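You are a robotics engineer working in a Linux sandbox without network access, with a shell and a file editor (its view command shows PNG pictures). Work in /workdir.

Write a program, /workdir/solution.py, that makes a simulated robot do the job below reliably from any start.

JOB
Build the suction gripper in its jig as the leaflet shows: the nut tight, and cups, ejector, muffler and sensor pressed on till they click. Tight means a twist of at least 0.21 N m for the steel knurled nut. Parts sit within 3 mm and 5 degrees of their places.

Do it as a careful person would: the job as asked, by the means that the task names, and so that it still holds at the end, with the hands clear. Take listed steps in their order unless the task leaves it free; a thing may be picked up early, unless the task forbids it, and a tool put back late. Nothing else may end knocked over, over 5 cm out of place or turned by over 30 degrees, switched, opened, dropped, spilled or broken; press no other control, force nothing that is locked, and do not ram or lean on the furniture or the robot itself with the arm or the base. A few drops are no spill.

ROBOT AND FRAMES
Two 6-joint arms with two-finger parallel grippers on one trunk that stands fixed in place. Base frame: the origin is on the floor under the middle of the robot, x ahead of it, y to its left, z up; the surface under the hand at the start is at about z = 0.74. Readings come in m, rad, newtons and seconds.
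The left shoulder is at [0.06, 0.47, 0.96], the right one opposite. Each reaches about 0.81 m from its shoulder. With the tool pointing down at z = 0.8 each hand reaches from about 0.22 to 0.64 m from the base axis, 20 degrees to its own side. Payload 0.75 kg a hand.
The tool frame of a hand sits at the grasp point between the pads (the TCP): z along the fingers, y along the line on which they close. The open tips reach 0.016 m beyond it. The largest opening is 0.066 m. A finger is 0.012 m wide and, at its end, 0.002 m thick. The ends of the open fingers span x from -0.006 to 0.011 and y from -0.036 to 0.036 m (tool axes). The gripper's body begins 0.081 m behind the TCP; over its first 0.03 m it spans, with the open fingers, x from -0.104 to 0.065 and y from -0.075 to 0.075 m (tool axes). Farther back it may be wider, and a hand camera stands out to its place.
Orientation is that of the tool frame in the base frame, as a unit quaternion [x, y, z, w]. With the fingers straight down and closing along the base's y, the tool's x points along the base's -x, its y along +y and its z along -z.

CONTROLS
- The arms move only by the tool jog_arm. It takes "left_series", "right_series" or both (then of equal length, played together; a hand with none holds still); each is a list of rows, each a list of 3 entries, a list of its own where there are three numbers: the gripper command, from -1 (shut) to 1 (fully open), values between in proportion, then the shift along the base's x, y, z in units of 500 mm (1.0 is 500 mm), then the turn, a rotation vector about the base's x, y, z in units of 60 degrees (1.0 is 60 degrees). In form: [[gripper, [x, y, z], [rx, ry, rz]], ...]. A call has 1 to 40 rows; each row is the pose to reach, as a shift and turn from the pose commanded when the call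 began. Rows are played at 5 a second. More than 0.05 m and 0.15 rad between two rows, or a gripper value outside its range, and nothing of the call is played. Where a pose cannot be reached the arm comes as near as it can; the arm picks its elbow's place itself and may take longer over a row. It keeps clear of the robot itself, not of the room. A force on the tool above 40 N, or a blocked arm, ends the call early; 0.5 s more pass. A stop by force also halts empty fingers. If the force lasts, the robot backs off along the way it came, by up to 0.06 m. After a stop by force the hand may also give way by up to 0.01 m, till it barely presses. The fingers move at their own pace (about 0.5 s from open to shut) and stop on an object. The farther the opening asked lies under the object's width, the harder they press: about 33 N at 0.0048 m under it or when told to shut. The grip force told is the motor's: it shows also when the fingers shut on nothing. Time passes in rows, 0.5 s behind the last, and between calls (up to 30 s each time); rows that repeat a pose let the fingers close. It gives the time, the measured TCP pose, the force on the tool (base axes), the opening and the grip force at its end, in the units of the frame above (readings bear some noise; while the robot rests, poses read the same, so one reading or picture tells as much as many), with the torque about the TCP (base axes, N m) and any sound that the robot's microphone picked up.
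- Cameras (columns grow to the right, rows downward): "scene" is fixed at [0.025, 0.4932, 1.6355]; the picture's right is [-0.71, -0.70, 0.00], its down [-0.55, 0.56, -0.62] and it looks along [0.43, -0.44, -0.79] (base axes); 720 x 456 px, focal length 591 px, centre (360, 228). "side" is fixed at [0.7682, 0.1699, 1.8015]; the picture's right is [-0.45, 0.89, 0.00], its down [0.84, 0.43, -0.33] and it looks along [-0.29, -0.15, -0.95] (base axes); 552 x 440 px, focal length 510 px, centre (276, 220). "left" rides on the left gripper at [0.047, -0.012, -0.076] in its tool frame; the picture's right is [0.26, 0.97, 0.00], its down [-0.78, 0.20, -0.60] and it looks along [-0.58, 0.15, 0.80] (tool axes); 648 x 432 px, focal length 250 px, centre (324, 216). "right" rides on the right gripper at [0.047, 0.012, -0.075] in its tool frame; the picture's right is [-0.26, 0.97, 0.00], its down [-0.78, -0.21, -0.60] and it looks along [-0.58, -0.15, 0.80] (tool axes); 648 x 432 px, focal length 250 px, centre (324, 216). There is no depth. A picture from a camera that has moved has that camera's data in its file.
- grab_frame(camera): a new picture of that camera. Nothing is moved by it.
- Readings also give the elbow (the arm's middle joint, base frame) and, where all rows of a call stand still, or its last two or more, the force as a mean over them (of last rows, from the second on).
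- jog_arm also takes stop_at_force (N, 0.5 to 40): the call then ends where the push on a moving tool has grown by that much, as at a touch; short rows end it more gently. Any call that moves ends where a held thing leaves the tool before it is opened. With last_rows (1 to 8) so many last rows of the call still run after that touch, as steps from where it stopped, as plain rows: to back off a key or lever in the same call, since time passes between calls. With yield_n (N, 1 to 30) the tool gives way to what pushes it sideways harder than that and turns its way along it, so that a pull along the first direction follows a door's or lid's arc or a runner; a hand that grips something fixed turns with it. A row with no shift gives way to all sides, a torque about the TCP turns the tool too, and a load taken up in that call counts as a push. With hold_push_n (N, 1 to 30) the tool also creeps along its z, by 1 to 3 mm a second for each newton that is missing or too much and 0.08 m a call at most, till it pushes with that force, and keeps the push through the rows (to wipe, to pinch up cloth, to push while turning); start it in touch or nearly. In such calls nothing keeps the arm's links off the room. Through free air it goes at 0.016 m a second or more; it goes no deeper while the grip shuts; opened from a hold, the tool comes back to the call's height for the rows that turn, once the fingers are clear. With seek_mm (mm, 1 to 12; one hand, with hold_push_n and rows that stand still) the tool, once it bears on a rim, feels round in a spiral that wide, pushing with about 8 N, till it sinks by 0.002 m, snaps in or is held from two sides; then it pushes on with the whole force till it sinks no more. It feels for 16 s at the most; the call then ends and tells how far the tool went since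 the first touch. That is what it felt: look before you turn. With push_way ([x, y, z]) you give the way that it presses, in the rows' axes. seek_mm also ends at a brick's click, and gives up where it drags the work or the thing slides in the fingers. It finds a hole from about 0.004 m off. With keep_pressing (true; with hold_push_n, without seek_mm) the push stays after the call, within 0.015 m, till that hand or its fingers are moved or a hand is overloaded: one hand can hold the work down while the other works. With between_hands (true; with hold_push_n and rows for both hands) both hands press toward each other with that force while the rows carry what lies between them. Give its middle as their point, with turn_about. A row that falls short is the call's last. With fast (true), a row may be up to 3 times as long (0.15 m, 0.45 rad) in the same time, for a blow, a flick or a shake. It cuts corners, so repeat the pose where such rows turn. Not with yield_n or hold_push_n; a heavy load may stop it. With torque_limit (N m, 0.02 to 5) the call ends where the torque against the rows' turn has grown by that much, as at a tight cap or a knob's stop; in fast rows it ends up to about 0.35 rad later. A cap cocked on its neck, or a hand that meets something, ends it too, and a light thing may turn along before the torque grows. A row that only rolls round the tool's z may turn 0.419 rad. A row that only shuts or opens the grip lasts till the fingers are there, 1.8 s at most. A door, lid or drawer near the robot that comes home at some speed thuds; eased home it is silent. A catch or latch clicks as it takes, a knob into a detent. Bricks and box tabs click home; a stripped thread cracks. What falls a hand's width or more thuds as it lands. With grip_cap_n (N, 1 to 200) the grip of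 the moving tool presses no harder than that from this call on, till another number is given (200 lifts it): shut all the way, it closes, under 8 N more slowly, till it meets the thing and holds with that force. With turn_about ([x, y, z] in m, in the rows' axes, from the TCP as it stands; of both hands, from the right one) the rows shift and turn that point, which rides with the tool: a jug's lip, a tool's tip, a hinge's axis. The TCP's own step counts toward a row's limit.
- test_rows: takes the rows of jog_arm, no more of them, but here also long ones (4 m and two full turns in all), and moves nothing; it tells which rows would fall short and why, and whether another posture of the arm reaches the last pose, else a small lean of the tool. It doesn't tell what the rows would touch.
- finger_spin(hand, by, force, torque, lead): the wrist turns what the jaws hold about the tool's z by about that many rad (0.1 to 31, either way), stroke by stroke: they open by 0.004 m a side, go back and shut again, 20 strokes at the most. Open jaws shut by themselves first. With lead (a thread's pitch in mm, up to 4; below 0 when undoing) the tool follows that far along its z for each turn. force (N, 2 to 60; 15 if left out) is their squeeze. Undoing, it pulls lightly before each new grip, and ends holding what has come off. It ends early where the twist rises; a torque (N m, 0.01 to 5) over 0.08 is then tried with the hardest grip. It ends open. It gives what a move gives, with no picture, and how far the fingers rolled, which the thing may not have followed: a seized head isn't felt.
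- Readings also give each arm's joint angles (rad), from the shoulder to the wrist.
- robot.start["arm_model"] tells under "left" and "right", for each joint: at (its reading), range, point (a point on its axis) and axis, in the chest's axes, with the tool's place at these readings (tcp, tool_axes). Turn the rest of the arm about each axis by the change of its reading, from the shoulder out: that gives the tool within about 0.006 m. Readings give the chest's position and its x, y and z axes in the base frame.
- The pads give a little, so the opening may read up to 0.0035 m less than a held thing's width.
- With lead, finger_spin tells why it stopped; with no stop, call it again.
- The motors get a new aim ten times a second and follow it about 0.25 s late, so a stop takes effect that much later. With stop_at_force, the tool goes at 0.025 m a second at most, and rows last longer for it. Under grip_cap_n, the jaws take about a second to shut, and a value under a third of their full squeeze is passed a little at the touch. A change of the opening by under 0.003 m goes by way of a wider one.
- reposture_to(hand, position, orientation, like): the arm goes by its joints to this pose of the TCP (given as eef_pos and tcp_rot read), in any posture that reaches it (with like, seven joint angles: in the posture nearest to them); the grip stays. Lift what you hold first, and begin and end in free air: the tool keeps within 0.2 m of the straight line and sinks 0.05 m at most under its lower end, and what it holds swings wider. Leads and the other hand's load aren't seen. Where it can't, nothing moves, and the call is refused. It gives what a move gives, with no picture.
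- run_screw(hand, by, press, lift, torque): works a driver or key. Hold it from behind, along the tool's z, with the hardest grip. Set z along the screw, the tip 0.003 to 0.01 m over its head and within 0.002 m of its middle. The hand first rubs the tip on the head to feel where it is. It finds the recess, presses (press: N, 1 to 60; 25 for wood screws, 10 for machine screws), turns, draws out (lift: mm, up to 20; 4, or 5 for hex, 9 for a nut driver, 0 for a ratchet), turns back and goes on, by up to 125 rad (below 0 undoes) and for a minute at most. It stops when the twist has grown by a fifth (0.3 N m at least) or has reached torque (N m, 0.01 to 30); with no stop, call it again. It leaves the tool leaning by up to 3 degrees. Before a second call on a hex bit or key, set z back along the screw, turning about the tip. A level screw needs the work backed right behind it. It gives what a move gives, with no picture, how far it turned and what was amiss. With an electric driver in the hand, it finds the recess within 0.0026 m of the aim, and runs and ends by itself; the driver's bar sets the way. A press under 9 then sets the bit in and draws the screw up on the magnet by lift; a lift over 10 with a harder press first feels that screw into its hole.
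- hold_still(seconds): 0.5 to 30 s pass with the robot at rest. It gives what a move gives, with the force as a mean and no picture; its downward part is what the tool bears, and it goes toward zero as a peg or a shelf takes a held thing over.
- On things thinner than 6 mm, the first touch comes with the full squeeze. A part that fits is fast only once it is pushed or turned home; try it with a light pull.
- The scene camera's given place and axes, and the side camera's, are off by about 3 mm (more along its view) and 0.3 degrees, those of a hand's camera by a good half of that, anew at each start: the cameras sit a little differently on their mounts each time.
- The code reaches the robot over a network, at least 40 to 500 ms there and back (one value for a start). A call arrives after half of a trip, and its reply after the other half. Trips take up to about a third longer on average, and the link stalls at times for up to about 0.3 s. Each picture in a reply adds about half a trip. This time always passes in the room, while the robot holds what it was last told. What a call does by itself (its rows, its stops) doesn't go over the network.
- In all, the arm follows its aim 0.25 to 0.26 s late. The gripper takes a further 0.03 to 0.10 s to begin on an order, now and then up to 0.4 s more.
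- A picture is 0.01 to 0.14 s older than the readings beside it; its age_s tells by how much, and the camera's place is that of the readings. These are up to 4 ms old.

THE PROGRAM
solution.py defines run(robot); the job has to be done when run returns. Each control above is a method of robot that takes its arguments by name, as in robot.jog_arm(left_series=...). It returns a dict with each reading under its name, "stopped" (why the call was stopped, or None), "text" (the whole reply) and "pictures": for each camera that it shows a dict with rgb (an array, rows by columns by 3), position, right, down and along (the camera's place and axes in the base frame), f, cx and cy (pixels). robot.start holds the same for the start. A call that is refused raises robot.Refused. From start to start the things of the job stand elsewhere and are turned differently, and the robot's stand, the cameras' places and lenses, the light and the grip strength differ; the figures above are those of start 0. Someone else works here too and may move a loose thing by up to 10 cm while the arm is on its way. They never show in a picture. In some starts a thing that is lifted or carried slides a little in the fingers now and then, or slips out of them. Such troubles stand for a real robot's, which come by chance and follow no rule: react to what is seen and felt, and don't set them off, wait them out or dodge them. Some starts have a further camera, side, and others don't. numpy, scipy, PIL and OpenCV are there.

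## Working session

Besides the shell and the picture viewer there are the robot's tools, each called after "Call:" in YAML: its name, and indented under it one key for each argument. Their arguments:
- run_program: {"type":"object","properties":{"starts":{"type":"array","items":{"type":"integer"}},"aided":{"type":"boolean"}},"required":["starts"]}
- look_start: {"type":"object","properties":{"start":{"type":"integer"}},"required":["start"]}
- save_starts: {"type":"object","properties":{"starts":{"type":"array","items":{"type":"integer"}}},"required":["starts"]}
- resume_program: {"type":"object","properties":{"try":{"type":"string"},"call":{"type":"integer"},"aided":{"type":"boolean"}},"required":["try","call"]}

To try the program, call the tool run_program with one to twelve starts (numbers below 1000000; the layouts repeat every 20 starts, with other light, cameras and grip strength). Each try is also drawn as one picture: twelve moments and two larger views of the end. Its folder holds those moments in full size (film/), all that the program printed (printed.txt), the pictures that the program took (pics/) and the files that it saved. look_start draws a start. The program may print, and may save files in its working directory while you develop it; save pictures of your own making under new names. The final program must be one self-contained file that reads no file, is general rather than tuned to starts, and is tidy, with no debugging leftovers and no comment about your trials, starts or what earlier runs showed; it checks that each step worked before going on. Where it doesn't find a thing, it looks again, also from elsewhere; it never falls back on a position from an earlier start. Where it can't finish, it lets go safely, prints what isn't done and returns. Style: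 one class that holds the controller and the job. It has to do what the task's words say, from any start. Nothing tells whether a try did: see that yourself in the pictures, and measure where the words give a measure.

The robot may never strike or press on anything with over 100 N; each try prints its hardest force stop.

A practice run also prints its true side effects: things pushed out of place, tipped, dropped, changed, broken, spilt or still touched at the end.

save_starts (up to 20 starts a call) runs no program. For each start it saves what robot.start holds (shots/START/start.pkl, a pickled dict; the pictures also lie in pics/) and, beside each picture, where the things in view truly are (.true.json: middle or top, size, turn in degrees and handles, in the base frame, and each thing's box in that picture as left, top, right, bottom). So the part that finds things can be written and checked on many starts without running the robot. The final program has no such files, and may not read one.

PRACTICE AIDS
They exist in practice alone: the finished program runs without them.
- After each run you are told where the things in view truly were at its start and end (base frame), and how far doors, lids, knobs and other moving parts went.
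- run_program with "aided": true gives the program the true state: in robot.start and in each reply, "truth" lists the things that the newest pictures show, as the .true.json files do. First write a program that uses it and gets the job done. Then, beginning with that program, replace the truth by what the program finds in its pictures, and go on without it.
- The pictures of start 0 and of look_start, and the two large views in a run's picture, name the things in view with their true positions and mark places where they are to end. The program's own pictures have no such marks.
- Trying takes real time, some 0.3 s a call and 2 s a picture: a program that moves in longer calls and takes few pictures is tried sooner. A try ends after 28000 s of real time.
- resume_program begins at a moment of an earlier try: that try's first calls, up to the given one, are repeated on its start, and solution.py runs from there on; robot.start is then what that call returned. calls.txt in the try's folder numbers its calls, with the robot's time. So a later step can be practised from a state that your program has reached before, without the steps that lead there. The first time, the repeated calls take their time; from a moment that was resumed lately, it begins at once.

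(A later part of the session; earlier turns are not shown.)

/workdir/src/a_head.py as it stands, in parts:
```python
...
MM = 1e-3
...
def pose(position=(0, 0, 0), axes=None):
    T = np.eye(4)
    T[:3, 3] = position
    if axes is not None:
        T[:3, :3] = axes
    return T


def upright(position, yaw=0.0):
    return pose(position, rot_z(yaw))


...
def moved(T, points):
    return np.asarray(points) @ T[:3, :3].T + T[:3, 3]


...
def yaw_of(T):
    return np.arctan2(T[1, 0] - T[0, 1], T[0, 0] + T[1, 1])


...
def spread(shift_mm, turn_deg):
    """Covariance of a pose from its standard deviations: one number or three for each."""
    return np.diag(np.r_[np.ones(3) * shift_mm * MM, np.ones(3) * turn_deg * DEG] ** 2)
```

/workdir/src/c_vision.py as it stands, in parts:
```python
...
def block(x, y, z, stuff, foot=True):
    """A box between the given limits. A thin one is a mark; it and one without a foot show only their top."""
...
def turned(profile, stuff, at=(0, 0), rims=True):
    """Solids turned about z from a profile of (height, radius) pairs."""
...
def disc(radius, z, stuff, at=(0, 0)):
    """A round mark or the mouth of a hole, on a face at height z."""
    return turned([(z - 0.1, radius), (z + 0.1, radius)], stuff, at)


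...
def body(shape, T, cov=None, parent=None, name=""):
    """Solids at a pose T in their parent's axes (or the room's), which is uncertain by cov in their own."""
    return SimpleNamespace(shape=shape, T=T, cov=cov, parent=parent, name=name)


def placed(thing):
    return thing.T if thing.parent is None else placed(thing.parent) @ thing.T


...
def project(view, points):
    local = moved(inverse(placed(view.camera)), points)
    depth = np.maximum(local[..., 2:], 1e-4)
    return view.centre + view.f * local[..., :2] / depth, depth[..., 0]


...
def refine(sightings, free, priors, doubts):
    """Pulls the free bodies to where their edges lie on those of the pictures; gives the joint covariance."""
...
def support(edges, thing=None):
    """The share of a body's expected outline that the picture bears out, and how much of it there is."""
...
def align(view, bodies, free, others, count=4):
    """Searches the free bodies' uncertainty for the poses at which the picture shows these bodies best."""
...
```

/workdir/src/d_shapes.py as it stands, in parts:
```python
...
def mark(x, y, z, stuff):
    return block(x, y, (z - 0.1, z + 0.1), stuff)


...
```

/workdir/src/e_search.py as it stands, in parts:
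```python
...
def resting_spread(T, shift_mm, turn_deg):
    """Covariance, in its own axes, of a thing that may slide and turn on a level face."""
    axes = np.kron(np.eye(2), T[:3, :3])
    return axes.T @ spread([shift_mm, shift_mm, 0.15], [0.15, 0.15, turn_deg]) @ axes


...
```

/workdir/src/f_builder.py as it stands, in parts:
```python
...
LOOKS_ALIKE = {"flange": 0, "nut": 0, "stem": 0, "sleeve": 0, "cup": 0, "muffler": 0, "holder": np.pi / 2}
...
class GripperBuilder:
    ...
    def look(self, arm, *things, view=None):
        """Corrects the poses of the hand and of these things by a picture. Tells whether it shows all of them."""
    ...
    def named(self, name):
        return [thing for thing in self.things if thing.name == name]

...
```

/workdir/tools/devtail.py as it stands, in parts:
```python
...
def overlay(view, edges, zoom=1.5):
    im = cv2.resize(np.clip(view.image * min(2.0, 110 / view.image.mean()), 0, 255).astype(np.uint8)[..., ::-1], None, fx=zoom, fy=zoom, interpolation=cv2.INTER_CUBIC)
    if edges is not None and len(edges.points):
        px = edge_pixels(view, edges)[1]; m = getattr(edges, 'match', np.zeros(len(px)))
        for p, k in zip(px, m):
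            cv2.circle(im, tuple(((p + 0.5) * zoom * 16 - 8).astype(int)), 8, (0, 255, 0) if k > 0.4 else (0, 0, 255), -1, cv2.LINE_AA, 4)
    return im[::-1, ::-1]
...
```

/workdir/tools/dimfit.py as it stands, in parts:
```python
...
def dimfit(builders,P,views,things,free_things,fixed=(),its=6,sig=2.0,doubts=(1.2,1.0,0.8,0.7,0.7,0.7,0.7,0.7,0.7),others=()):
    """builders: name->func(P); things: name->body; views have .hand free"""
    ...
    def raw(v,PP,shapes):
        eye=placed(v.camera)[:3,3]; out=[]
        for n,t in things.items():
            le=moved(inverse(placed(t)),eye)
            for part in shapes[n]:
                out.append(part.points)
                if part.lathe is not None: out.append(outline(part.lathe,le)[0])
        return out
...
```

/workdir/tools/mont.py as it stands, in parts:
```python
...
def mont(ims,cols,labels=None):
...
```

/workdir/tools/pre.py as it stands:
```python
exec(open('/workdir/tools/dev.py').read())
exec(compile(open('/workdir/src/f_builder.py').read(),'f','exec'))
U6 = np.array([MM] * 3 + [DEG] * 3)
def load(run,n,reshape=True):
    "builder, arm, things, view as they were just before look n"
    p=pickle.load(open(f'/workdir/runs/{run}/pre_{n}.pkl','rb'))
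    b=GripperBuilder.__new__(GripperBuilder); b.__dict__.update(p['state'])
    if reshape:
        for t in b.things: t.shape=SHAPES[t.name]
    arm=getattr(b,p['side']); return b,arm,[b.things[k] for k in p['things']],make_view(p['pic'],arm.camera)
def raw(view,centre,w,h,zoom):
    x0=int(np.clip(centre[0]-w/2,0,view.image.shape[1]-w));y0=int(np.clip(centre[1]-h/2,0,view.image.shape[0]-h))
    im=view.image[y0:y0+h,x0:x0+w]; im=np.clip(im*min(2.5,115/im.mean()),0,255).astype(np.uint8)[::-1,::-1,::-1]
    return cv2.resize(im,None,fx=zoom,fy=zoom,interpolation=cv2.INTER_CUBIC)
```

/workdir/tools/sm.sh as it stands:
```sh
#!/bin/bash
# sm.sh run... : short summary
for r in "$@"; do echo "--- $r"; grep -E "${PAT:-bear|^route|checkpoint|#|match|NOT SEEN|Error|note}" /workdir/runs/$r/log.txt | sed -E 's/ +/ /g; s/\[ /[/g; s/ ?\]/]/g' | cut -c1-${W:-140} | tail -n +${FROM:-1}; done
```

```bash
cd /workdir; cat tools/dimfit.py | tail -n 32; PAT="muffler|jaws" W=150 tools/sm.sh 025_start7 | tail -n 60 | grep -vE "bear|sleeve" | head -30; cat > /tmp/a2.py <<'E'
exec(open('/workdir/tools/pre.py').read())
ims=[];labs=[]
for run,ns in (('025_start7',(361,363,365,370,376,379,381,383,385,388,393,404)),):
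  for n in ns:
    try: b,arm,th,view=load(run,n)
    except FileNotFoundError: print('no',n); continue
    m=b.named('muffler')[0]
    c=project(view,moved(placed(m),[0,0,0.012]))[0]
    ims.append(raw(view,c,110,150,3)); labs.append(f'{run[4:]} {n}')
cv2.imwrite('/workdir/v/a.png',mont(ims,5,labs))
E
grep -E "^(3[5-9][0-9]|40[0-5]) look" runs/025_start7/log.txt | cut -c1-20 | tr '\n' ' '; python3 /tmp/a2.py
```

```text
        for n,t in things.items(): t.shape=shapes[n]
        var={}
        for k in names:
            Q=dict(P);Q[k]+=1e-3; cache={t.name:None for t in things.values()}; cache={n:builders[n](Q) for n in cache}; var[k]={n:cache[t.name] for n,t in things.items()}
        nv=len(views);nf=len(free_things);N=len(names)+6*nv+6*nf
        H=np.zeros((N,N));g=np.zeros(N)
        for i,k in enumerate(names): H[i,i]+=1/sig**2; g[i]+=(P0[k]-P[k])/sig**2
        for j,(b,T) in enumerate(list(zip([v.hand for v in views],[v.T0 for v in views]))+list(zip(free_things,pri))):
            s=slice(len(names)+6*j,len(names)+6*j+6); I=prior_information([b]); H[s,s]+=I; g[s]+=I@twist_between(b.T,T)
        for j,v in enumerate(views):
            B=list(things.values()); e=visible_edges(v,B,[v.hand]+list(others)+getattr(v,"others",[])); v.e=e
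            if len(e.points)==0: continue
            base=raw(v,P,shapes); allp=np.vstack(base)
            own=np.concatenate([np.full(sum(len(p.points)+(len(outline(p.lathe,moved(inverse(placed(t)),placed(v.camera)[:3,3]))[0]) if p.lathe is not None else 0) for p in t.shape),k) for k,t in enumerate(B)])
            from scipy.spatial import cKDTree
            idx=cKDTree(np.c_[allp,own]).query(np.c_[e.points,e.owner])[1]
            pts,px,nm,_=edge_pixels(v,e); d=doubts[it]
            off,st=nearest_edges(v,e,px,nm,np.full(len(px),d+0.6)); clear=st**2/(st**2+0.035**2)
            w=e.weight*clear/(1+(off/d)**2); e.match=clear*np.exp(-0.5*(off/0.9)**2); e.offset=off
            J=np.zeros((len(px),N)); Jp=np.einsum('nk,nkj->nj',nm,pixel_jacobian(v,e,pts,[v.hand]+free_things))
            J[:,len(names)+6*j:len(names)+6*j+6]=Jp[:,:6]; J[:,len(names)+6*nv:]=Jp[:,6:]
            for i,k in enumerate(names):
                alt=raw(v,P,var[k]); dp=np.vstack([(a-b if a.shape==b.shape else b*0) for a,b in zip(alt,base)])[idx]
                e2=SimpleNamespace(**vars(e)); e2.points=e.points+dp
                J[:,i]=np.sum((edge_pixels(v,e2)[1]-px)*nm,1)/1e-3
            H+=J.T@(J*w[:,None]); g+=J.T@(w*off)
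        x=np.linalg.solve(H,g); sd=np.sqrt(np.diag(np.linalg.inv(H)))
        for i,k in enumerate(names): P[k]+=x[i]
        for j,b in enumerate([v.hand for v in views]+free_things): b.T=b.T@twist_pose(x[len(names)+6*j:len(names)+6*j+6])
    print(' '.join(f'{k}={P[k]:.2f}({sd[i]:.2f})' for i,k in enumerate(names)))
    for n,t in things.items(): t.shape=builders[t.name](P)
    return P
73 jaws 52.0 -> 51.6 force 0.1
87 jaws 0.0 -> 14.6 force 32.9
97 jaws 28.0 -> 27.7 force 0.1
110 jaws 0.0 -> 14.3 force 33.0
123 jaws 28.0 -> 27.5 force 0.1
135 jaws 0.0 -> 14.3 force 33.1
145 jaws 28.0 -> 27.5 force 0.0
158 jaws 0.0 -> 14.5 force 33.0
173 jaws 28.0 -> 27.2 force 0.1
186 jaws 0.0 -> 14.5 force 33.3
199 jaws 28.0 -> 28.3 force 0.1
211 jaws 0.0 -> 14.5 force 33.0
223 jaws 28.0 -> 27.2 force 0.1
236 jaws 0.0 -> 27.8 force 33.0
269 jaws 40.0 -> 39.5 force 0.0
282 jaws 0.0 -> 23.2 force 33.3
290 jaws 36.0 -> 36.1 force 0.0
302 jaws 0.0 -> 23.2 force 33.4
315 jaws 36.0 -> 36.2 force 0.0
329 jaws 0.0 -> 25.1 force 33.7
353 jaws 38.0 -> 37.8 force 0.1
route right muffler 6.1 relay tilt [22. 22.] heading [9.11 60.] to [380. -0. 740.] cpu 1.0
 muffler ok [0.91 0.95] v1.0 moved [-0.21 -0.41 -0.03 -0.01 -0.04 0.] at [648. -377.92 753.96] 
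 muffler ok [0.86 0.93] v1.0 moved [0.2 -0.29 -0.02 0.01 -0.04 0.] at [647.91 -378.12 754.02] 
 muffler ok [0.78 0.81] v1.0 moved [0.4 -0.32 -0. 0.03 -0.01 -0.] at [648.36 -378.07 754.11] 
364 jaws 0.0 -> 13.4 force 33.1
 muffler ok [0.7 0.74] v1.0 moved [1.07 -0.27 -0. 0.03 -0.01 -0.] at [649.29 -378.3 754.18] 
 muffler ok [0.79 0.79] v1.0 moved [0.02 0.11 -0.23 0.53 0.06 0.] at [376.57 -3.85 773.09] 
374 jaws 27.6 -> 27.0 force 0.0
 muffler ok [0.54 0.96] v1.0 moved [4.06 0.07 0.07 0.01 0.04 -0.] at [383.75 8.75 740.07] 
351 look right anch  355 look right anch  358 look right  hand 360 look right  hand 362 look right  hand 365 look right  hand 370 look right anch  376 look right anch  379 look left anch h 381 look left anch h 383 look left anch h 385 look left anch h 388 look left anch h 390 look left anch h 393 look left anch h 404 look left anch h no 361
no 363
```

View /workdir/v/a.png

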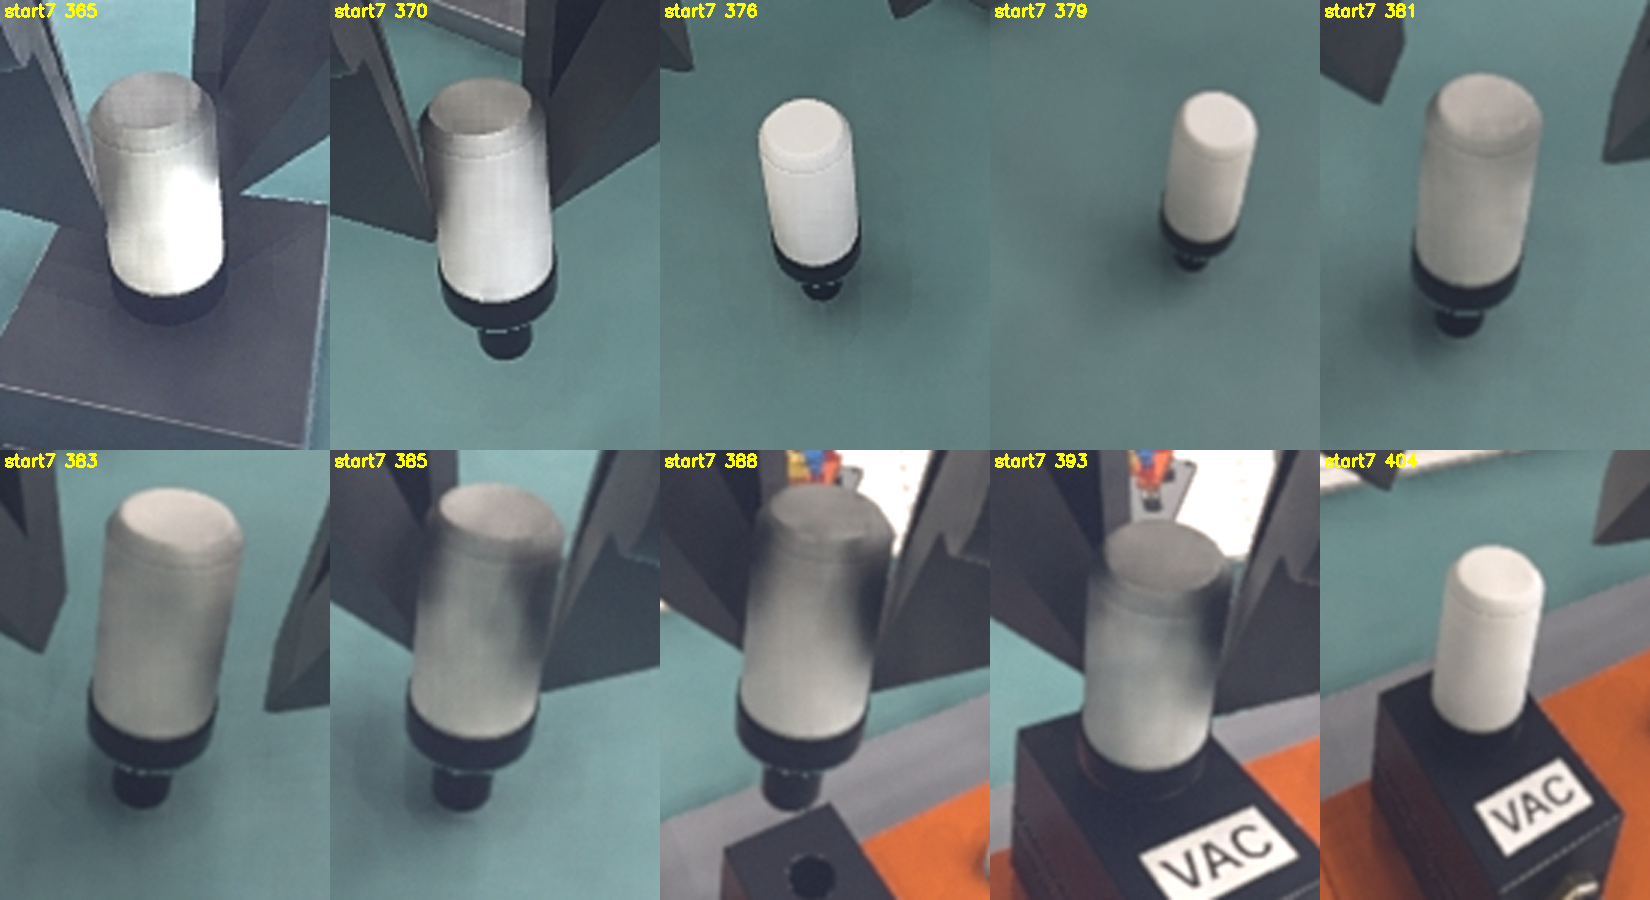

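```bash
cd /workdir; head -12 tools/dimfit.py | cut -c1-220; cat > tools/dims2.py <<'E'
exec(open('/workdir/tools/dims.py').read())
np.set_printoptions(precision=2,suppress=True,linewidth=200)
def anchored_view(run,n,name,skip=('ejector','sensor','muffler','sleeve','cup','nut')):
    "a view whose hand pose comes from the jig, the frame and the stems alone"
    b,arm,th,view=load(run,n); part=[t for t in th if t.name==name]; part=part[0] if part else b.named(name)[0]
    keep=b.things; others=[body(t.shape,placed(t),name=t.name) for t in keep if t is not part]
    b.things=[t for t in keep if t.name not in skip]
    b.look(arm,view=view); ok=view.anchored
    cov=refine([(view,view.edges)],[arm.hand],[arm.hand.T],(0.7,)) if ok else None
    hand=body(arm.hand.shape,arm.hand.T,cov); view.camera=body([],arm.camera.T,parent=hand); view.hand=hand; view.T0=hand.T.copy(); view.tag=f'{run[4:]} {n}'; view.others=others
    view.part=part; view.guess=placed(part); view.b=b
    return view if ok else None
def rest_fit(groups,name,shape,P,fixed=(),lift=0,its=8,show=12,zc=0.02):
    "groups: [(run,[n..],z)] the part rests at height z (mm) in each group of views"
    things={};V=[]
    for g,(run,ns,z) in enumerate(groups):
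        vs=[v for v in (anchored_view(run,n,name) for n in ns) if v]
        O=pose((g*1.5,0,0)); T=vs[-1].guess; T=upright(np.r_[T[:2,3],z*MM],yaw_of(T))
        t=body(shape(P),T,resting_spread(T,4,3 if LOOKS_ALIKE.get(name,1) else 0.1),name=name)
        align(vs[0],[t],[t],[vs[0].hand]+vs[0].others,count=8); t.T=O@upright(np.r_[t.T[:2,3],z*MM],yaw_of(t.T))
        t.cov=spread([3,3,0.05],[0.1,0.1,3 if LOOKS_ALIKE.get(name,1) else 0.01])
        for v in vs:
            v.hand.T=O@v.hand.T; v.T0=v.hand.T.copy(); v.t=t
            for o in v.others: o.T=O@o.T
        things[g]=t; V+=vs
    for k in range(2): P=dimfit({name:shape},P,V,things,list(things.values()),its=its,fixed=fixed)
    V=V[::max(1,len(V)//show)][:show]
    ims=[overlay(v,v.e,2.6,(project(v,moved(v.t.T,[0,0,zc]))[0],120,150)) for v in V]
    cv2.imwrite('/workdir/v/a.png',mont(ims,6,[v.tag+' %.2f'%support(v.e)[0] for v in V]))
    return P
E
for r in 025_start3 025_start12; do awk '/^[0-9]+ look/{l=$1" "$3" "$4} /muffler (ok|NOT)/{printf "%s|", l} /jaws/&&l{ } END{print ""}' runs/$r/log.txt; done; grep -E "jaws" runs/025_start3/log.txt | tail -n 3;  grep -E "jaws" runs/025_start12/log.txt | tail -n 3
```

```text
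exec(open('/workdir/tools/dev.py').read())
MOUNT={}
def mount(h,start=0):
    if h not in MOUNT:
        Ts=[]
        for s in range(20):
            S=pickle.load(open(f'/workdir/shots/{s}/start.pkl','rb'))
            Ts.append(inverse(pose(S[h+'_eef_pos'],Rotation.from_quat(S[h+'_tcp_rot']).as_matrix()))@cam_pose(S['pictures'][h]))
        Ts=np.array(Ts); MOUNT[h]=pose(Ts[:,:3,3].mean(0),Rotation.from_matrix(Ts[:,:3,:3]).mean().as_matrix()); MOUNT[h+'sd']=Ts[:,:3,3].std(0)
    return MOUNT[h]
def hand_view(l,cov=None):
    h=l['cam']; M=mount(h)
399 right hand|401 right hand|403 right hand|406 right hand|411 right anch|417 right anch|420 left anch|422 left anch|427 left anch|429 left anch|434 left anch|436 left anch|441 left anch|443 left anch|448 left anch|450 left anch|
337 right hand|339 right hand|341 right hand|344 right hand|349 right anch|355 right anch|358 left anch|360 left anch|363 left anch|365 left anch|369 left anch|371 left anch|374 left anch|378 left anch|381 left anch|386 left anch|389 left anch|393 left anch|
394 jaws 38.0 -> 37.9 force 0.1
405 jaws 0.0 -> 13.4 force 26.3
415 jaws 27.6 -> 27.8 force 0.2
343 jaws 0.0 -> 13.3 force 31.2
353 jaws 27.6 -> 27.7 force 0.0
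364 jaws 0.0 -> 11.8 force 31.6
```

```bash
cd /workdir; cat > /tmp/a3.py <<'E'
exec(open('/workdir/tools/dims2.py').read())
def mu(P):
    return (turned([(0,P['r0']),(P['z0'],P['rp']),(P['zp'],P['rp']),(P['zp'],P['rc']),(P['zc'],P['rc'])],'black')
      +turned([(P['zc'],P['r']),(P['z1'],P['r']),(P['h'],P['rt'])],'white'))
P=dict(r0=3.2,z0=1.2,rp=3.9,zp=10,rc=7.9,zc=15,r=7.5,z1=38.5,h=41,rt=6)
P=rest_fit([('025_start7',[376,379,381,383],740),('025_start3',[417,420,422,427,429],740),('025_start12',[355,358,360,363],740)],'muffler',mu,P,fixed=('z0',))
E
time python3 /tmp/a3.py
```

```text
r0=2.96(0.18) rp=3.84(0.05) zp=11.73(0.16) rc=7.48(0.04) zc=17.30(0.11) r=7.44(0.03) z1=39.66(0.19) h=42.08(0.10) rt=6.15(0.05)
r0=2.97(0.16) rp=3.85(0.05) zp=11.65(0.16) rc=7.44(0.04) zc=17.24(0.11) r=7.39(0.03) z1=39.94(0.17) h=42.13(0.10) rt=6.11(0.05)
real	0m7.472s
user	0m12.105s
sys	0m0.100s
```

View /workdir/v/a.png

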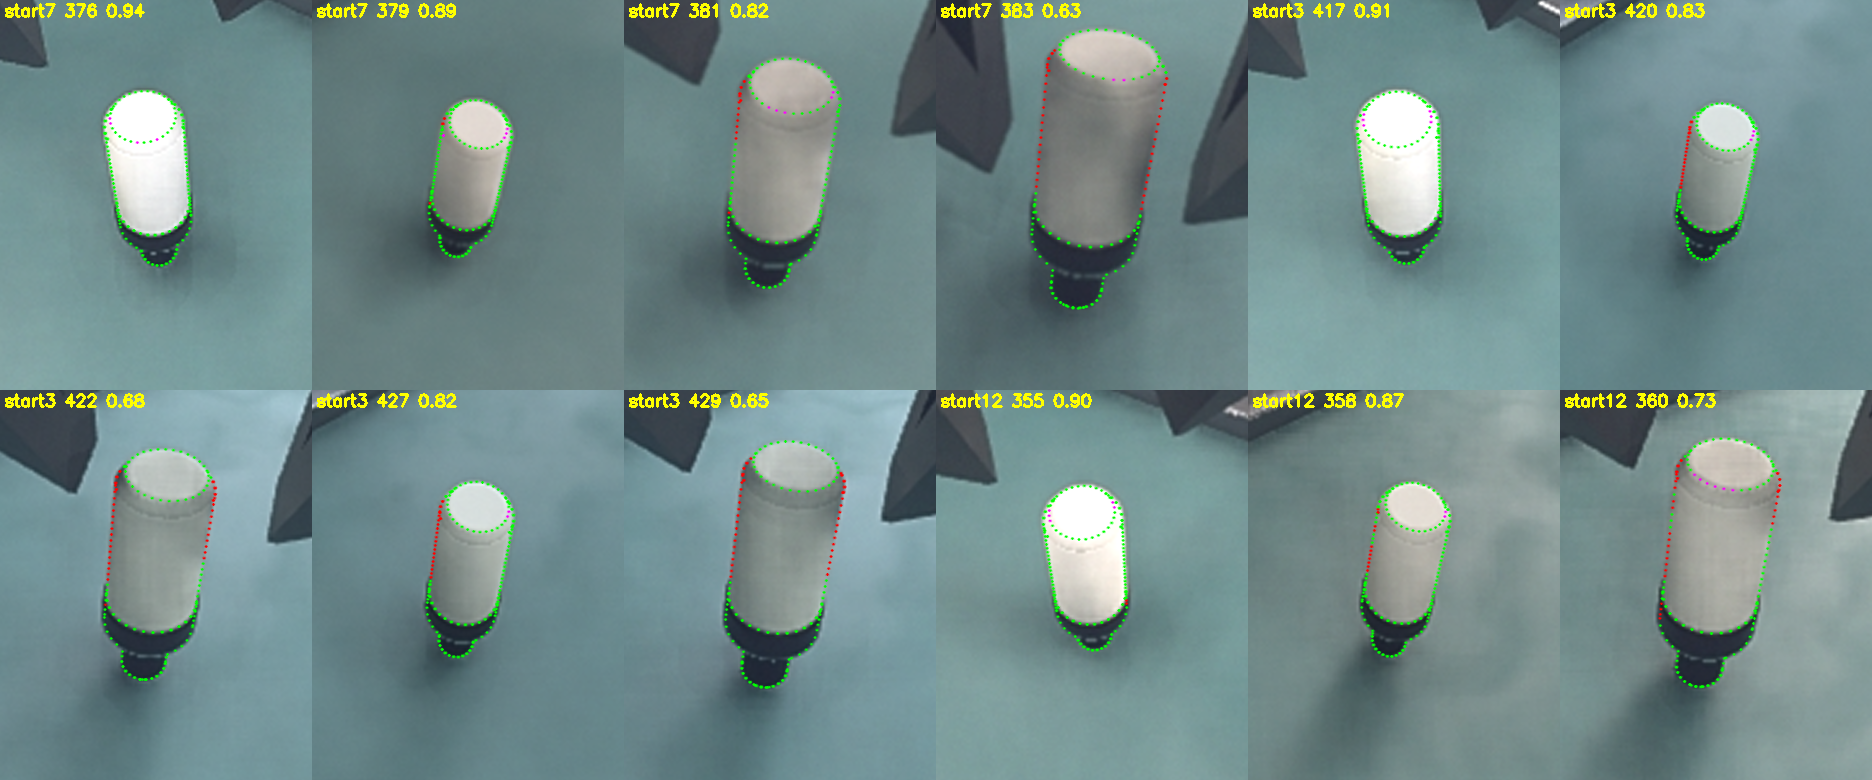

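```bash
cd /workdir; cat src/e_search.py; cat src/a_head.py | sed -n 1,88p | grep -E "^def |^[A-Z]"; cat src/b_arm.py
```

```text
# ---------------------------------------------------------------- finding things by their colours

# Logarithms of green over red, of blue over green and of the brightness over the mat's: means, then deviations.
TONES = {
    "mat": (0.22, 0, 0, 0.055, 0.04, 0.3), "plate": (0.01, 0.025, 0, 0.045, 0.04, 0.35),
    "black": (0.05, 0.14, -0.83, 0.06, 0.07, 0.22), "tray": (0.035, 0.11, -0.6, 0.06, 0.055, 0.18),
    "orange": (-0.58, -0.5, -0.15, 0.13, 0.13, 0.35), "red": (-0.78, 0.09, -0.4, 0.17, 0.08, 0.35),
    "blue": (0.48, 0.33, 0, 0.12, 0.07, 0.35), "yellow": (-0.15, -0.68, 0.2, 0.07, 0.19, 0.35),
    "white": (-0.01, -0.02, 0.55, 0.045, 0.04, 0.25), "alloy": (0, 0, 0.2, 0.05, 0.04, 0.35),
    "steel": (0.01, -0.01, 0.05, 0.06, 0.055, 0.45), "hole": (0, 0.08, -0.6, 0.3, 0.15, 0.4),
    "room": (0, 0, 0, 9, 9, 9), "finger": (0.04, 0.1, -0.6, 0.15, 0.15, 0.5),
}


def likeness(view):
    """For each stuff and pixel, from 0 to 1, how well the pixel's colour suits that stuff."""
    if view.likeness is None:
        logs = np.log(cv2.GaussianBlur(view.image, (0, 0), 0.7) + 6)
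        tones = np.dstack([logs[..., 1] - logs[..., 0], logs[..., 2] - logs[..., 1], logs.mean(2)])
        on_mat = (np.abs(tones[..., 0] - 0.22) < 0.11) & (np.abs(tones[..., 1]) < 0.07)
        tones[..., 2] -= np.median(tones[..., 2][on_mat] if on_mat.sum() > 2000 else tones[..., 2])
        table = np.array([TONES[name] for name in COLOURS], np.float32)
        view.likeness = np.array([1 / (1 + (np.sum(((tones - t[:3]) / t[3:]) ** 2, 2) / 7) ** 2) for t in table])
    return view.likeness


def cloud_of(bodies):
    return np.vstack([moved(placed(b), part.corners) for b in bodies for part in b.shape])


def rendering(view, bodies, side=36):
    """A square grid of pixels over the bodies, with what each would show if nothing else were there."""
    eye = placed(view.camera)[:3, 3]
    corners = project(view, cloud_of(bodies))[0].clip(-400, 1100)
    low, high = corners.min(0), corners.max(0)
    rim = 0.14 * (high - low).min() + 2
    pixels = np.stack(np.meshgrid(*np.linspace(low - rim, high + rim, side).T), -1).reshape(-1, 2)
    lines = sight_lines(view, pixels)
    depth, stuff, _ = cast(eye, lines, bodies)
    return pixels, lines, depth, stuff


def resemblance(view, bodies, others):
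    """How well the colours suit the bodies where these should show, and what share of them should."""
    pixels, lines, depth, stuff = rendering(view, bodies)
    others = [b for b in others if not any(b is own for own in bodies)]
    shown = (depth < cast(placed(view.camera)[:3, 3], lines, others)[0] + 0.3 * MM) & inside(view, pixels, 1)
    shown &= np.isfinite(depth)
    if not shown.any():
        return 0.0, 0.0
    columns, rows = pixels[shown].round().astype(int).T
    weight = np.bincount(stuff[shown])[stuff[shown]] ** -0.3
    suits = likeness(view)[stuff[shown], rows, columns]
    return float(weight @ suits / weight.sum()), float(shown.sum() / np.isfinite(depth).sum())


def template(view, bodies):
    """Points on the bodies with their stuff, and points just outside their outline."""
    side = 28
    _, lines, depth, stuff = rendering(view, bodies, side)
    hit = np.isfinite(depth)
    if hit.sum() < 8:
        return None
    mask = hit.reshape(side, side).astype(np.uint8)
    around = np.flatnonzero(cv2.dilate(mask, np.ones((5, 5))) > cv2.dilate(mask, np.ones((3, 3))))
    share = np.cumsum(np.bincount(stuff[hit])[stuff[hit]] ** -0.5)
    chosen = np.flatnonzero(hit)[np.searchsorted(share, (np.arange(60) + 0.5) / 60 * share[-1])]
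    around = around[np.linspace(0, len(around) - 1, 24).astype(int)]
    eye = placed(view.camera)[:3, 3]
    points = eye + lines[chosen] * depth[chosen, None]
    beside = eye + lines[around] * ((points[:, 2].mean() - eye[2]) / lines[around, 2])[:, None]
    return np.vstack([points, beside]), stuff[chosen], np.bincount(stuff[hit]).argmax()


def covered(view, bodies):
    """The pixels that the bodies take up."""
    mask = np.zeros(view.image.shape[:2], np.uint8)
    for thing in bodies:
        for part in thing.shape:
            pixels, depth = project(view, moved(placed(thing), part.corners))
            if depth.max() > 0.01:
                cv2.fillConvexPoly(mask, cv2.convexHull(pixels.clip(-9000, 9000).astype(np.int32)), 1)
    return mask > 0


def likely_poses(view, bodies, rests, period, area, hidden, count=3):
    """The poses of the first body, from a grid over the area and all turns of each rest, that suit the colours best."""
    maps = np.pad(np.where(hidden, np.float32(0.4), likeness(view)), ((0, 0), (1, 1), (1, 1)), constant_values=0.4)
    leader, before = bodies[0], bodies[0].T
    radius = np.ptp(cloud_of(bodies), axis=0)[:2].max() / 2
    pitch = np.clip(0.2 * radius, 3 * MM, 9 * MM)
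    grid = np.stack(np.meshgrid(np.arange(*area[0], pitch), np.arange(*area[1], pitch), [0]), -1).reshape(-1, 3)
    grid = grid[inside(view, project(view, grid + TABLE * UP)[0], 10)]
    tiles = np.unique(np.floor(grid / 0.16), axis=0, return_inverse=True)[1].ravel()
    found = []
    for places in (grid[tiles == k] for k in np.unique(tiles)):
        middle = places.mean(0)
        for rest in rests:
            turn = period if lean_of(rest) < 0.5 else 2 * np.pi
            for yaw in np.linspace(0, turn, max(1, int(turn * radius / pitch / 1.7)), endpoint=False):
                leader.T = upright(middle, yaw) @ rest
                sampled = template(view, bodies)
                if sampled is None:
                    continue
                points, stuff, main = sampled
                pixels = project(view, points[None] + (places - middle)[:, None])[0] + 1.5
                columns, rows = (pixels[..., k].clip(0, maps.shape[2 - k] - 1).astype(int) for k in (0, 1))
                within = maps[stuff, rows[:, :len(stuff)], columns[:, :len(stuff)]].mean(1)
                merit = within * (1 - 0.7 * maps[main, rows[:, len(stuff):], columns[:, len(stuff):]].mean(1))
                for _ in range(count):
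                    best = merit.argmax()
                    found.append((merit[best], shifted(leader.T, places[best] - middle)))
                    merit[np.linalg.norm(places - places[best], axis=1) < radius] = 0
    leader.T = before
    poses = []
    for merit, T in sorted(found, key=lambda entry: -entry[0]):
        steps = [twist_between(T, other) for other in poses]
        if merit > 0.3 and all(np.linalg.norm(s[:3]) + radius * np.linalg.norm(s[3:]) > 0.8 * radius for s in steps):
            poses.append(T)
            if len(poses) == count:
                break
    return poses


def resting_spread(T, shift_mm, turn_deg):
    """Covariance, in its own axes, of a thing that may slide and turn on a level face."""
    axes = np.kron(np.eye(2), T[:3, :3])
    return axes.T @ spread([shift_mm, shift_mm, 0.15], [0.15, 0.15, turn_deg]) @ axes


def held_spread(T, shift_mm, turn_deg):
    """Covariance, in its own axes, of a thing in the hand that may slide between the pads and pivot on them."""
    grip = inverse(T) @ pose(GRIP_POINT)
    axes = np.kron(np.eye(2), grip[:3, :3])
    axes[:3, 3:] = np.cross(grip[:3, 3], grip[:3, :3].T).T
    return axes @ spread([shift_mm, 0.4, shift_mm], [0.7, turn_deg, 0.7]) @ axes.T


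def boss_merits(view, flange, others, yaws):
    """How well a picture of the flange from below bears out each of some turns of its square boss."""
    copy = body(flange.shape, placed(flange), spread(3, [1, 1, 0.1]))
    align(view, [copy], [copy], others)
    centred, copy.cov, merits = copy.T, spread(1, [1, 1, 0.1]), []
    for yaw in yaws:
        copy.T = centred
        edges = visible_edges(view, [copy, body(BOSS, upright((0, 0, 0), yaw), parent=copy)], others)
        keep_edges(edges, (edges.owner == 0) | (edges.points[:, 2] < 7.9 * MM))
        own = edges.owner == 1
        edges.weight = np.where(own, np.minimum(edge_pixels(view, edges)[3] / 3, 1), edges.weight / 2)
        refine([(view, edges)], [copy], [centred], (2, 1.5, 1, 0.7, 0.7))
        merits.append(edges.weight[own] @ edges.match[own] / edges.weight[own].sum() if own.any() else 0.0)
    return np.array(merits)
The arms are soft and their readings are off by degrees, so every grasp and every insertion is steered by the
MM = 1e-3
DEG = np.pi / 180
UP = np.array([0.0, 0.0, 1.0])
def rot_x(a):
def rot_y(a):
def rot_z(a):
def pose(position=(0, 0, 0), axes=None):
def upright(position, yaw=0.0):
def inverse(T):
def moved(T, points):
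def shifted(T, shift):
def rotation_vector(R):
def twist_pose(twist):
def twist_between(A, B):
def yaw_of(T):
def lean_of(T):
def wrapped(angle, period=2 * np.pi):
def unit(v):
def spread(shift_mm, turn_deg):


# ---------------------------------------------------------------- an arm, in the base's axes from its shoulder

UPPER_ARM, FOREARM, HAND = np.array([0.05955, 0.0, 0.3]), 0.3, 0.1998
JOINT_RANGE = np.array([[-3.0, -1.8, 0.05, -3.0, -1.8, -3.0], [3.0, 1.2, 3.0, 3.0, 2.15, 3.0]])
STIFFNESS = np.array([43.0, 265.0, 227.0, 78.0, 37.0, 10.4])
JOINT_SIGNS = {"left": np.array([-1, 1, 1, -1, 1, -1]), "right": np.ones(6)}
SHOULDERS = {"left": np.array([0.06, 0.47, 0.0]), "right": np.array([0.06, -0.47, 0.0])}
GRIP_POINT = np.array([4.0, 0.0, 11.0]) * MM


def read_pose(reply, side):
    return pose(reply[f"{side}_eef_pos"], Rotation.from_quat(reply[f"{side}_tcp_rot"]).as_matrix())


def told_pose(picture):
    """A camera's pose as it goes by the readings."""
    axes = np.array([picture["right"], picture["down"], picture["along"]]).T
    return pose(picture["position"], Rotation.from_matrix(axes).as_matrix())


def arm_pose(q):
    upper = rot_z(q[0]) @ rot_y(q[1])
    fore = upper @ rot_y(q[2] - np.pi / 2)
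    axes = fore @ rot_x(q[3]) @ rot_y(q[4]) @ rot_x(q[5]) @ rot_y(np.pi / 2)
    return pose(upper @ UPPER_ARM + FOREARM * fore[:, 0] + HAND * axes[:, 2], axes)


def wrist_place(T):
    return T[:3, 3] - HAND * T[:3, 2]


def arm_joints(T, roll=0.0):
    """The joint angles for a tool pose; of the wrist's two postures the one nearer to the given forearm roll."""
    wrist, upper = wrist_place(T), np.linalg.norm(UPPER_ARM)
    crook = np.arctan2(UPPER_ARM[0], UPPER_ARM[2])
    bend = np.arccos(np.clip((wrist @ wrist - upper ** 2 - FOREARM ** 2) / (2 * upper * FOREARM), -1, 1))
    waist = np.arctan2(wrist[1], wrist[0])
    shoulder = (np.arctan2(np.hypot(wrist[0], wrist[1]), wrist[2]) - crook
                - np.arctan2(FOREARM * np.sin(bend), upper + FOREARM * np.cos(bend)))
    M = (rot_z(waist) @ rot_y(shoulder + bend + crook - np.pi / 2)).T @ T[:3, :3] @ rot_y(-np.pi / 2)
    q = np.array([waist, shoulder, bend + crook, np.arctan2(M[1, 0], -M[2, 0]), np.arccos(np.clip(M[0, 0], -1, 1)),
                  np.arctan2(M[0, 1], M[0, 2])])
    if abs(wrapped(q[3] - roll)) > np.pi / 2:
        q[3:] = wrapped(q[3] + np.pi), -q[4], wrapped(q[5] + np.pi)
    return q


def slopes_of(function, x):
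    """How a pose shifts and turns (in its own axes) with each of the numbers that it depends on."""
    T = function(x)
    return np.array([twist_between(T, function(x + 1e-5 * step)) for step in np.eye(len(x))]).T / 1e-5


def weight_levers(q):
    """How far the weight that the shoulder, the elbow and the wrist's pitch bear stands out from them (m)."""
    elbow = (rot_y(q[1]) @ UPPER_ARM)[0]
    wrist = FOREARM * np.sin(q[1] + q[2])
    hand = rot_y(q[1] + q[2] - np.pi / 2) @ rot_x(q[3]) @ rot_y(q[4])
    return np.array([0, 0.9 * elbow + 0.55 * wrist + 0.025 * hand[0, 0], 0.55 * wrist + 0.025 * hand[0, 0], 0,
                     0.1 * (hand[0, 0] * hand[1, 1] - hand[1, 0] * hand[0, 1]), 0])


def hand_pose(point, heading, tilt):
    """The hand with its grip on a point, the jaws closing level, the fingers leaning toward the heading."""
    axes = rot_z(heading) @ rot_y(np.pi - tilt)
    return pose(point - axes @ GRIP_POINT, axes)


def camera_mount(side):
    mirror = 1 if side == "left" else -1
    axes = rot_z(-mirror * 14.87 * DEG) @ rot_y(-36.63 * DEG) @ rot_z(np.pi / 2)
    return pose(np.array([47.0, -12.5 * mirror, -75.0]) * MM, axes)


# What the readings leave out: the joints' zeros and their bending under weight, the stand's place against the jig,
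# and two twists of the hand, one that stays and one that comes and goes with the posture.
ERROR_SPREAD = np.r_[0.014, 0.014, 0.02, 0.035, 0.03, 0.04, 0.02, 0.04, 0.1, 0.015, 0.015, 0.002, 2.5 * DEG,
                     [1 * MM] * 3, [0.2 * DEG] * 3, [1 * MM] * 3, [0.25 * DEG] * 3]
PASSING = slice(19, 25)
WORK_MIDDLE = np.array([0.53, 0.0, 0.0])


def stand_of(arm, errors):
    return upright(WORK_MIDDLE + errors[9:12], errors[12]) @ pose(arm.shoulder - WORK_MIDDLE)


def joint_errors(q, errors):
    return errors[:6] + weight_levers(q) * np.r_[0, errors[6:8], 0, errors[8], 0]


def true_pose(arm, q, errors=None):
    errors = arm.errors if errors is None else errors
    return stand_of(arm, errors) @ arm_pose(q + joint_errors(q, errors)) @ twist_pose(errors[13:19] + errors[PASSING])


def from_shoulder(arm, T):
    twist = twist_pose(arm.errors[13:19] + arm.errors[PASSING])
    return inverse(stand_of(arm, arm.errors)) @ T @ inverse(twist)


def joints_for(arm, T, roll=0.0):
    """The readings at which the hand truly has this pose."""
    q = arm_joints(from_shoulder(arm, T), roll)
    return q - joint_errors(q - joint_errors(q, arm.errors), arm.errors)


def stretch_of(arm, q):
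    return np.linalg.norm(wrist_place(arm_pose(q)))


def sag_of(q):
    """How far the resting joints lie beyond their aim when friction holds none of their load."""
    return weight_levers(q) * np.array([0, 0.074, 0.038, 0, 0.09, 0])


def drag_of(sag):
    """How far the aim must lead a joint to keep it moving against its friction."""
    return np.array([2.6, 8.5 + 430 * sag[1], 6.5, 2.5, 4, 3]) * 1e-3


def backed_off(T, distance):
    """The hand drawn back midway between straight up and along its fingers, which keeps the grip point in view."""
    return shifted(T, distance * unit(UP - T[:3, 2]))
```

```bash
cd /workdir; cat > /tmp/a3.py <<'E'
exec(open('/workdir/tools/dims2.py').read())
def mu(P):
    return (turned([(0,P['r0']),(P['z0'],P['rp']),(P['zp'],P['rp']),(P['zp'],P['rc']),(P['zc'],P['rc'])],'black')
      +turned([(P['zc'],P['r']),(P['z1'],P['r']),(P['h'],P['rt'])],'alloy'))
P=dict(r0=3.2,z0=1.2,rp=3.9,zp=12,rc=8.1,zc=17,r=7.4,z1=39.5,h=42,rt=6)
P=rest_fit([('025_start7',[376,379,381,383],740),('025_start3',[417,420,422,427,429],740),('025_start12',[355,358,360,363],740)],'muffler',mu,P,fixed=('z0',))
E
python3 /tmp/a3.py; for r in 025_start3 025_start7 025_start12 023_start1; do for p in sleeve ejector sensor; do awk -v p=$p '/^[0-9]+ look/{l=$1 substr($3,1,1) ($4=="anch"?"":"-")} $1==p&&$2=="ok"{printf "%s ", l} /jaws/{if($3==0)j=j" S"$1}  END{print "  <- " p}' runs/$r/log.txt; done; grep -E "jaws" runs/$r/log.txt | awk '$1>260{printf "%s:%s ",$1,$3} END{print ""}'; done
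```

```text
r0=2.97(0.16) rp=3.85(0.05) zp=11.79(0.16) rc=7.52(0.04) zc=17.35(0.11) r=7.47(0.03) z1=39.69(0.18) h=42.12(0.10) rt=6.13(0.05)
r0=2.96(0.16) rp=3.85(0.05) zp=11.76(0.16) rc=7.50(0.04) zc=17.33(0.11) r=7.45(0.03) z1=39.78(0.18) h=42.13(0.10) rt=6.13(0.05)
  <- sleeve
288r 290r- 293r- 297r- 300r 306r 309l 311l 313l 316l 320l 322l 328l 334l 337l 342l   <- ejector
346r- 348r- 350r- 354r- 359r 365r 367r 369r 372r 374r 378r 380r 387r 391r 396r   <- sensor
281:40.0 296:0.0 304:36.0 315:0.0 340:36.0 353:0.0 363:38.0 373:0.0 394:38.0 405:0.0 415:27.6 
409l 411l 413l- 419l- 424l 430l 433r 435r 438r 442r 446r 448r 453r 459r 461r 468r 472l 474l- 476l- 478l- 483l 489l 492r 494r 497r 500r 503r 505r 511r 517r 520r 527r 531l 533l- 535l- 537l- 540l 542l 545l   <- sleeve
276r- 278r- 280r- 283r- 286r 292r 295l 297l 299l 303l 307l 309l 312l 317l   <- ejector
321r- 323r- 326r- 330r- 335r 337r 346r 351r 355r   <- sensor
269:40.0 282:0.0 290:36.0 302:0.0 315:36.0 329:0.0 353:38.0 364:0.0 374:27.6 384:0.0 402:27.6 418:0.0 428:29.8 441:0.0 466:29.8 477:0.0 487:29.8 499:0.0 525:29.8 536:0.0 
  <- sleeve
237r 239r- 241r- 243r- 248r 254r 257l 264l 266l 268l 271l 275l 277l 282l 285l 289l   <- ejector
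293r- 295r- 297r- 301r- 306r 312r 314r 316r 318r 320r 324r 326r 330r 334r   <- sensor
270:0.0 287:36.0 300:0.0 310:38.0 319:0.0 332:38.0 343:0.0 353:27.6 364:0.0 
  <- sleeve
317r- 319r- 322r- 325r- 330r 336r 339l 341l 343l 346l 350l 352l 357l 361l 363l 376l   <- ejector
381r- 383r- 385r- 387r- 392r 394r 396r 398r 400r 402r 404r 408r 410r 412r 414r 416r 418r 420r 422r 424r 426r   <- sensor
274:28.0 286:0.0 310:40.0 324:0.0 334:36.0 345:0.0 374:36.0 386:0.0 
```

View /workdir/v/a.png

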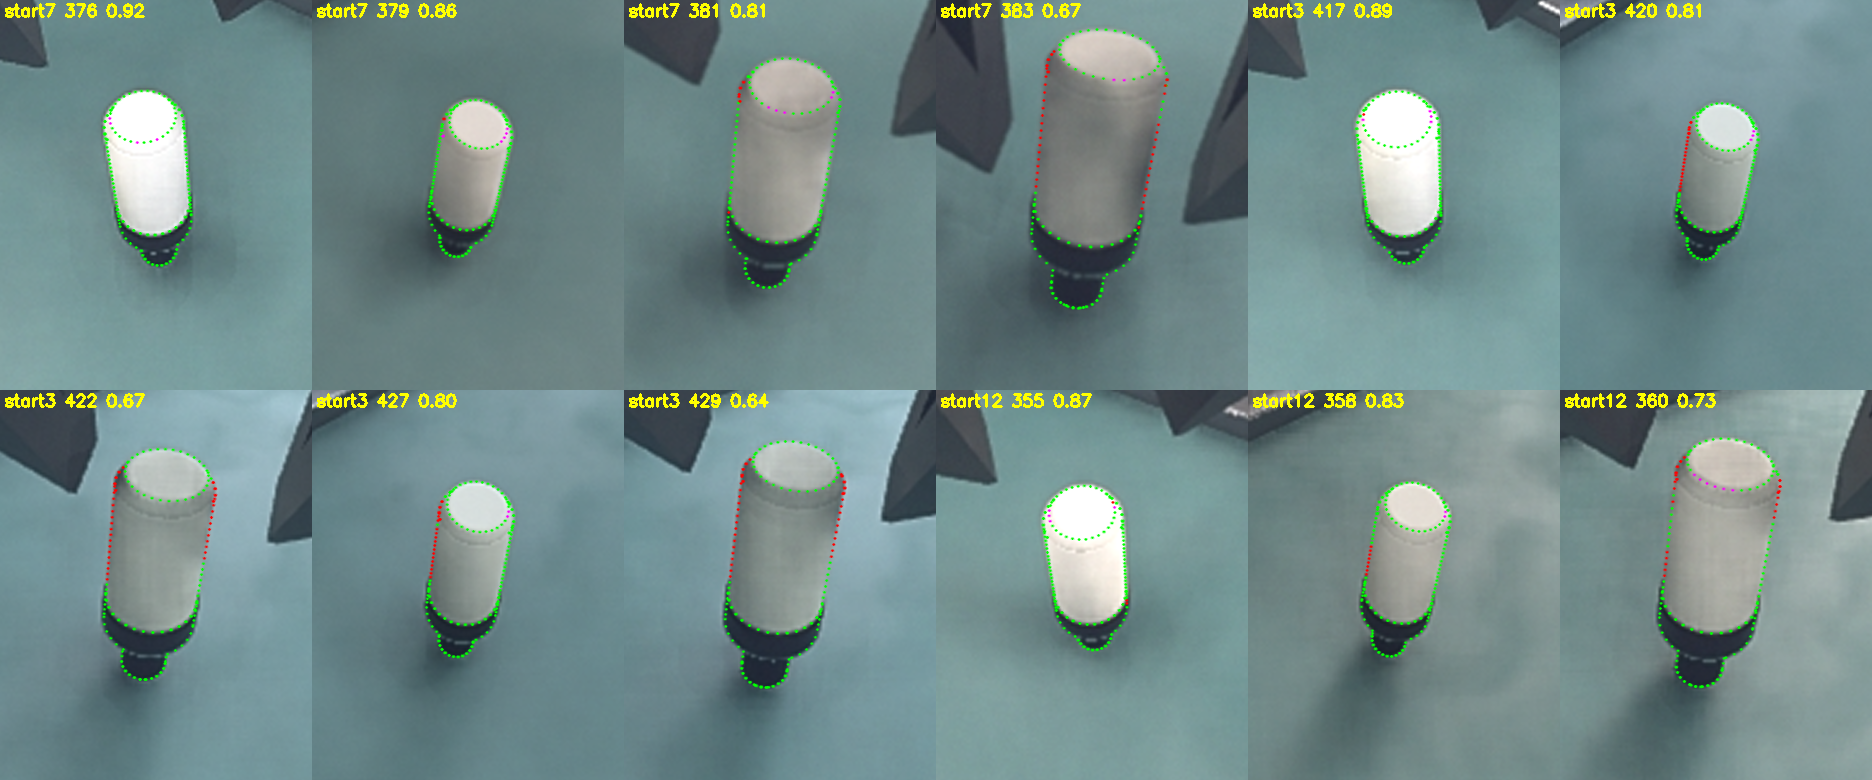

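```bash
cd /workdir; sed -i "s/'alloy'/'steel'/" /tmp/a3.py; python3 /tmp/a3.py | tail -n 1; cat > /tmp/a4.py <<'E'
exec(open('/workdir/tools/dims2.py').read())
def sl(P): return turned([(0,P['r']),(P['h'],P['r'])],'red')+disc(P['ri'],P['h'],'hole')
rest_fit([('025_start7',[430,433,435,438],740),('025_start7',[489,492,494,497],740),('025_start7',[468],792),('025_start7',[527],792)],'sleeve',sl,dict(r=8.9,h=20,ri=4.3),zc=.01)
def se(P):
    h=P['h']
    return ([block((-P['x'],P['x']), (-P['y'],P['y']), (0,h), "yellow"), mark((P['d0'],P['d1']), (-P['dy'],P['dy']), h, "black")]
            + disc(P['br'], h+.3, "hole", (P['bx'],P['by'])) + disc(P['br'], h+.3, "hole", (P['bx'],-P['by'])))
rest_fit([('025_start3',[365,367,369,372],740),('025_start12',[312,314,316,318],740),('025_start3',[396],792),('025_start7',[355],792),('025_start12',[334],792)],'sensor',se,dict(x=18,y=13,h=24,d0=0,d1=12.7,dy=10,br=2.7,bx=-9.7,by=6.1),zc=.01)
def ej(P):
    h=P['h']
    return [block((-P['x'],P['x']), (-P['y'],P['y']), (0,h), "black"), mark((P['d0'],P['d1']), (-P['dy'],P['dy']), h, "white"),block((-31, -19), (-5.5, 5.5), (10.5, 21.5), "finger", foot=False)]
rest_fit([('025_start3',[306,309,311,313],740),('025_start7',[292,295,297,299],740),('023_start1',[336,339,341,343],740),('025_start12',[264,266,268],740),('025_start3',[342],792),('025_start7',[317],792),('025_start12',[289],792),('023_start1',[376],792)],'ejector',ej,dict(x=19,y=12,h=25,d0=-15.3,d1=-6.7,dy=8.3),zc=.01)
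E
python3 /tmp/a4.py
```

```text
r0=2.93(0.18) rp=3.85(0.05) zp=12.02(0.15) rc=7.64(0.04) zc=17.47(0.10) r=7.52(0.02) z1=39.86(0.13) h=42.11(0.10) rt=6.10(0.05)
r=8.88(0.03) h=19.50(0.09) ri=4.38(0.05)
r=8.88(0.03) h=19.49(0.09) ri=4.38(0.05)
x=17.92(0.07) y=13.02(0.02) h=23.94(0.09) d0=-0.00(0.08) d1=12.68(0.10) dy=9.96(0.05) br=2.64(0.04) bx=-9.73(0.07) by=6.04(0.05)
x=17.92(0.07) y=13.02(0.02) h=23.93(0.09) d0=0.01(0.08) d1=12.68(0.10) dy=9.96(0.05) br=2.64(0.04) bx=-9.71(0.07) by=6.04(0.05)
x=18.64(0.07) y=11.80(0.02) h=24.99(0.12) d0=-14.88(0.06) d1=-6.50(0.07) dy=8.18(0.03)
x=18.64(0.07) y=11.80(0.02) h=24.99(0.12) d0=-14.88(0.06) d1=-6.51(0.07) dy=8.18(0.03)
```

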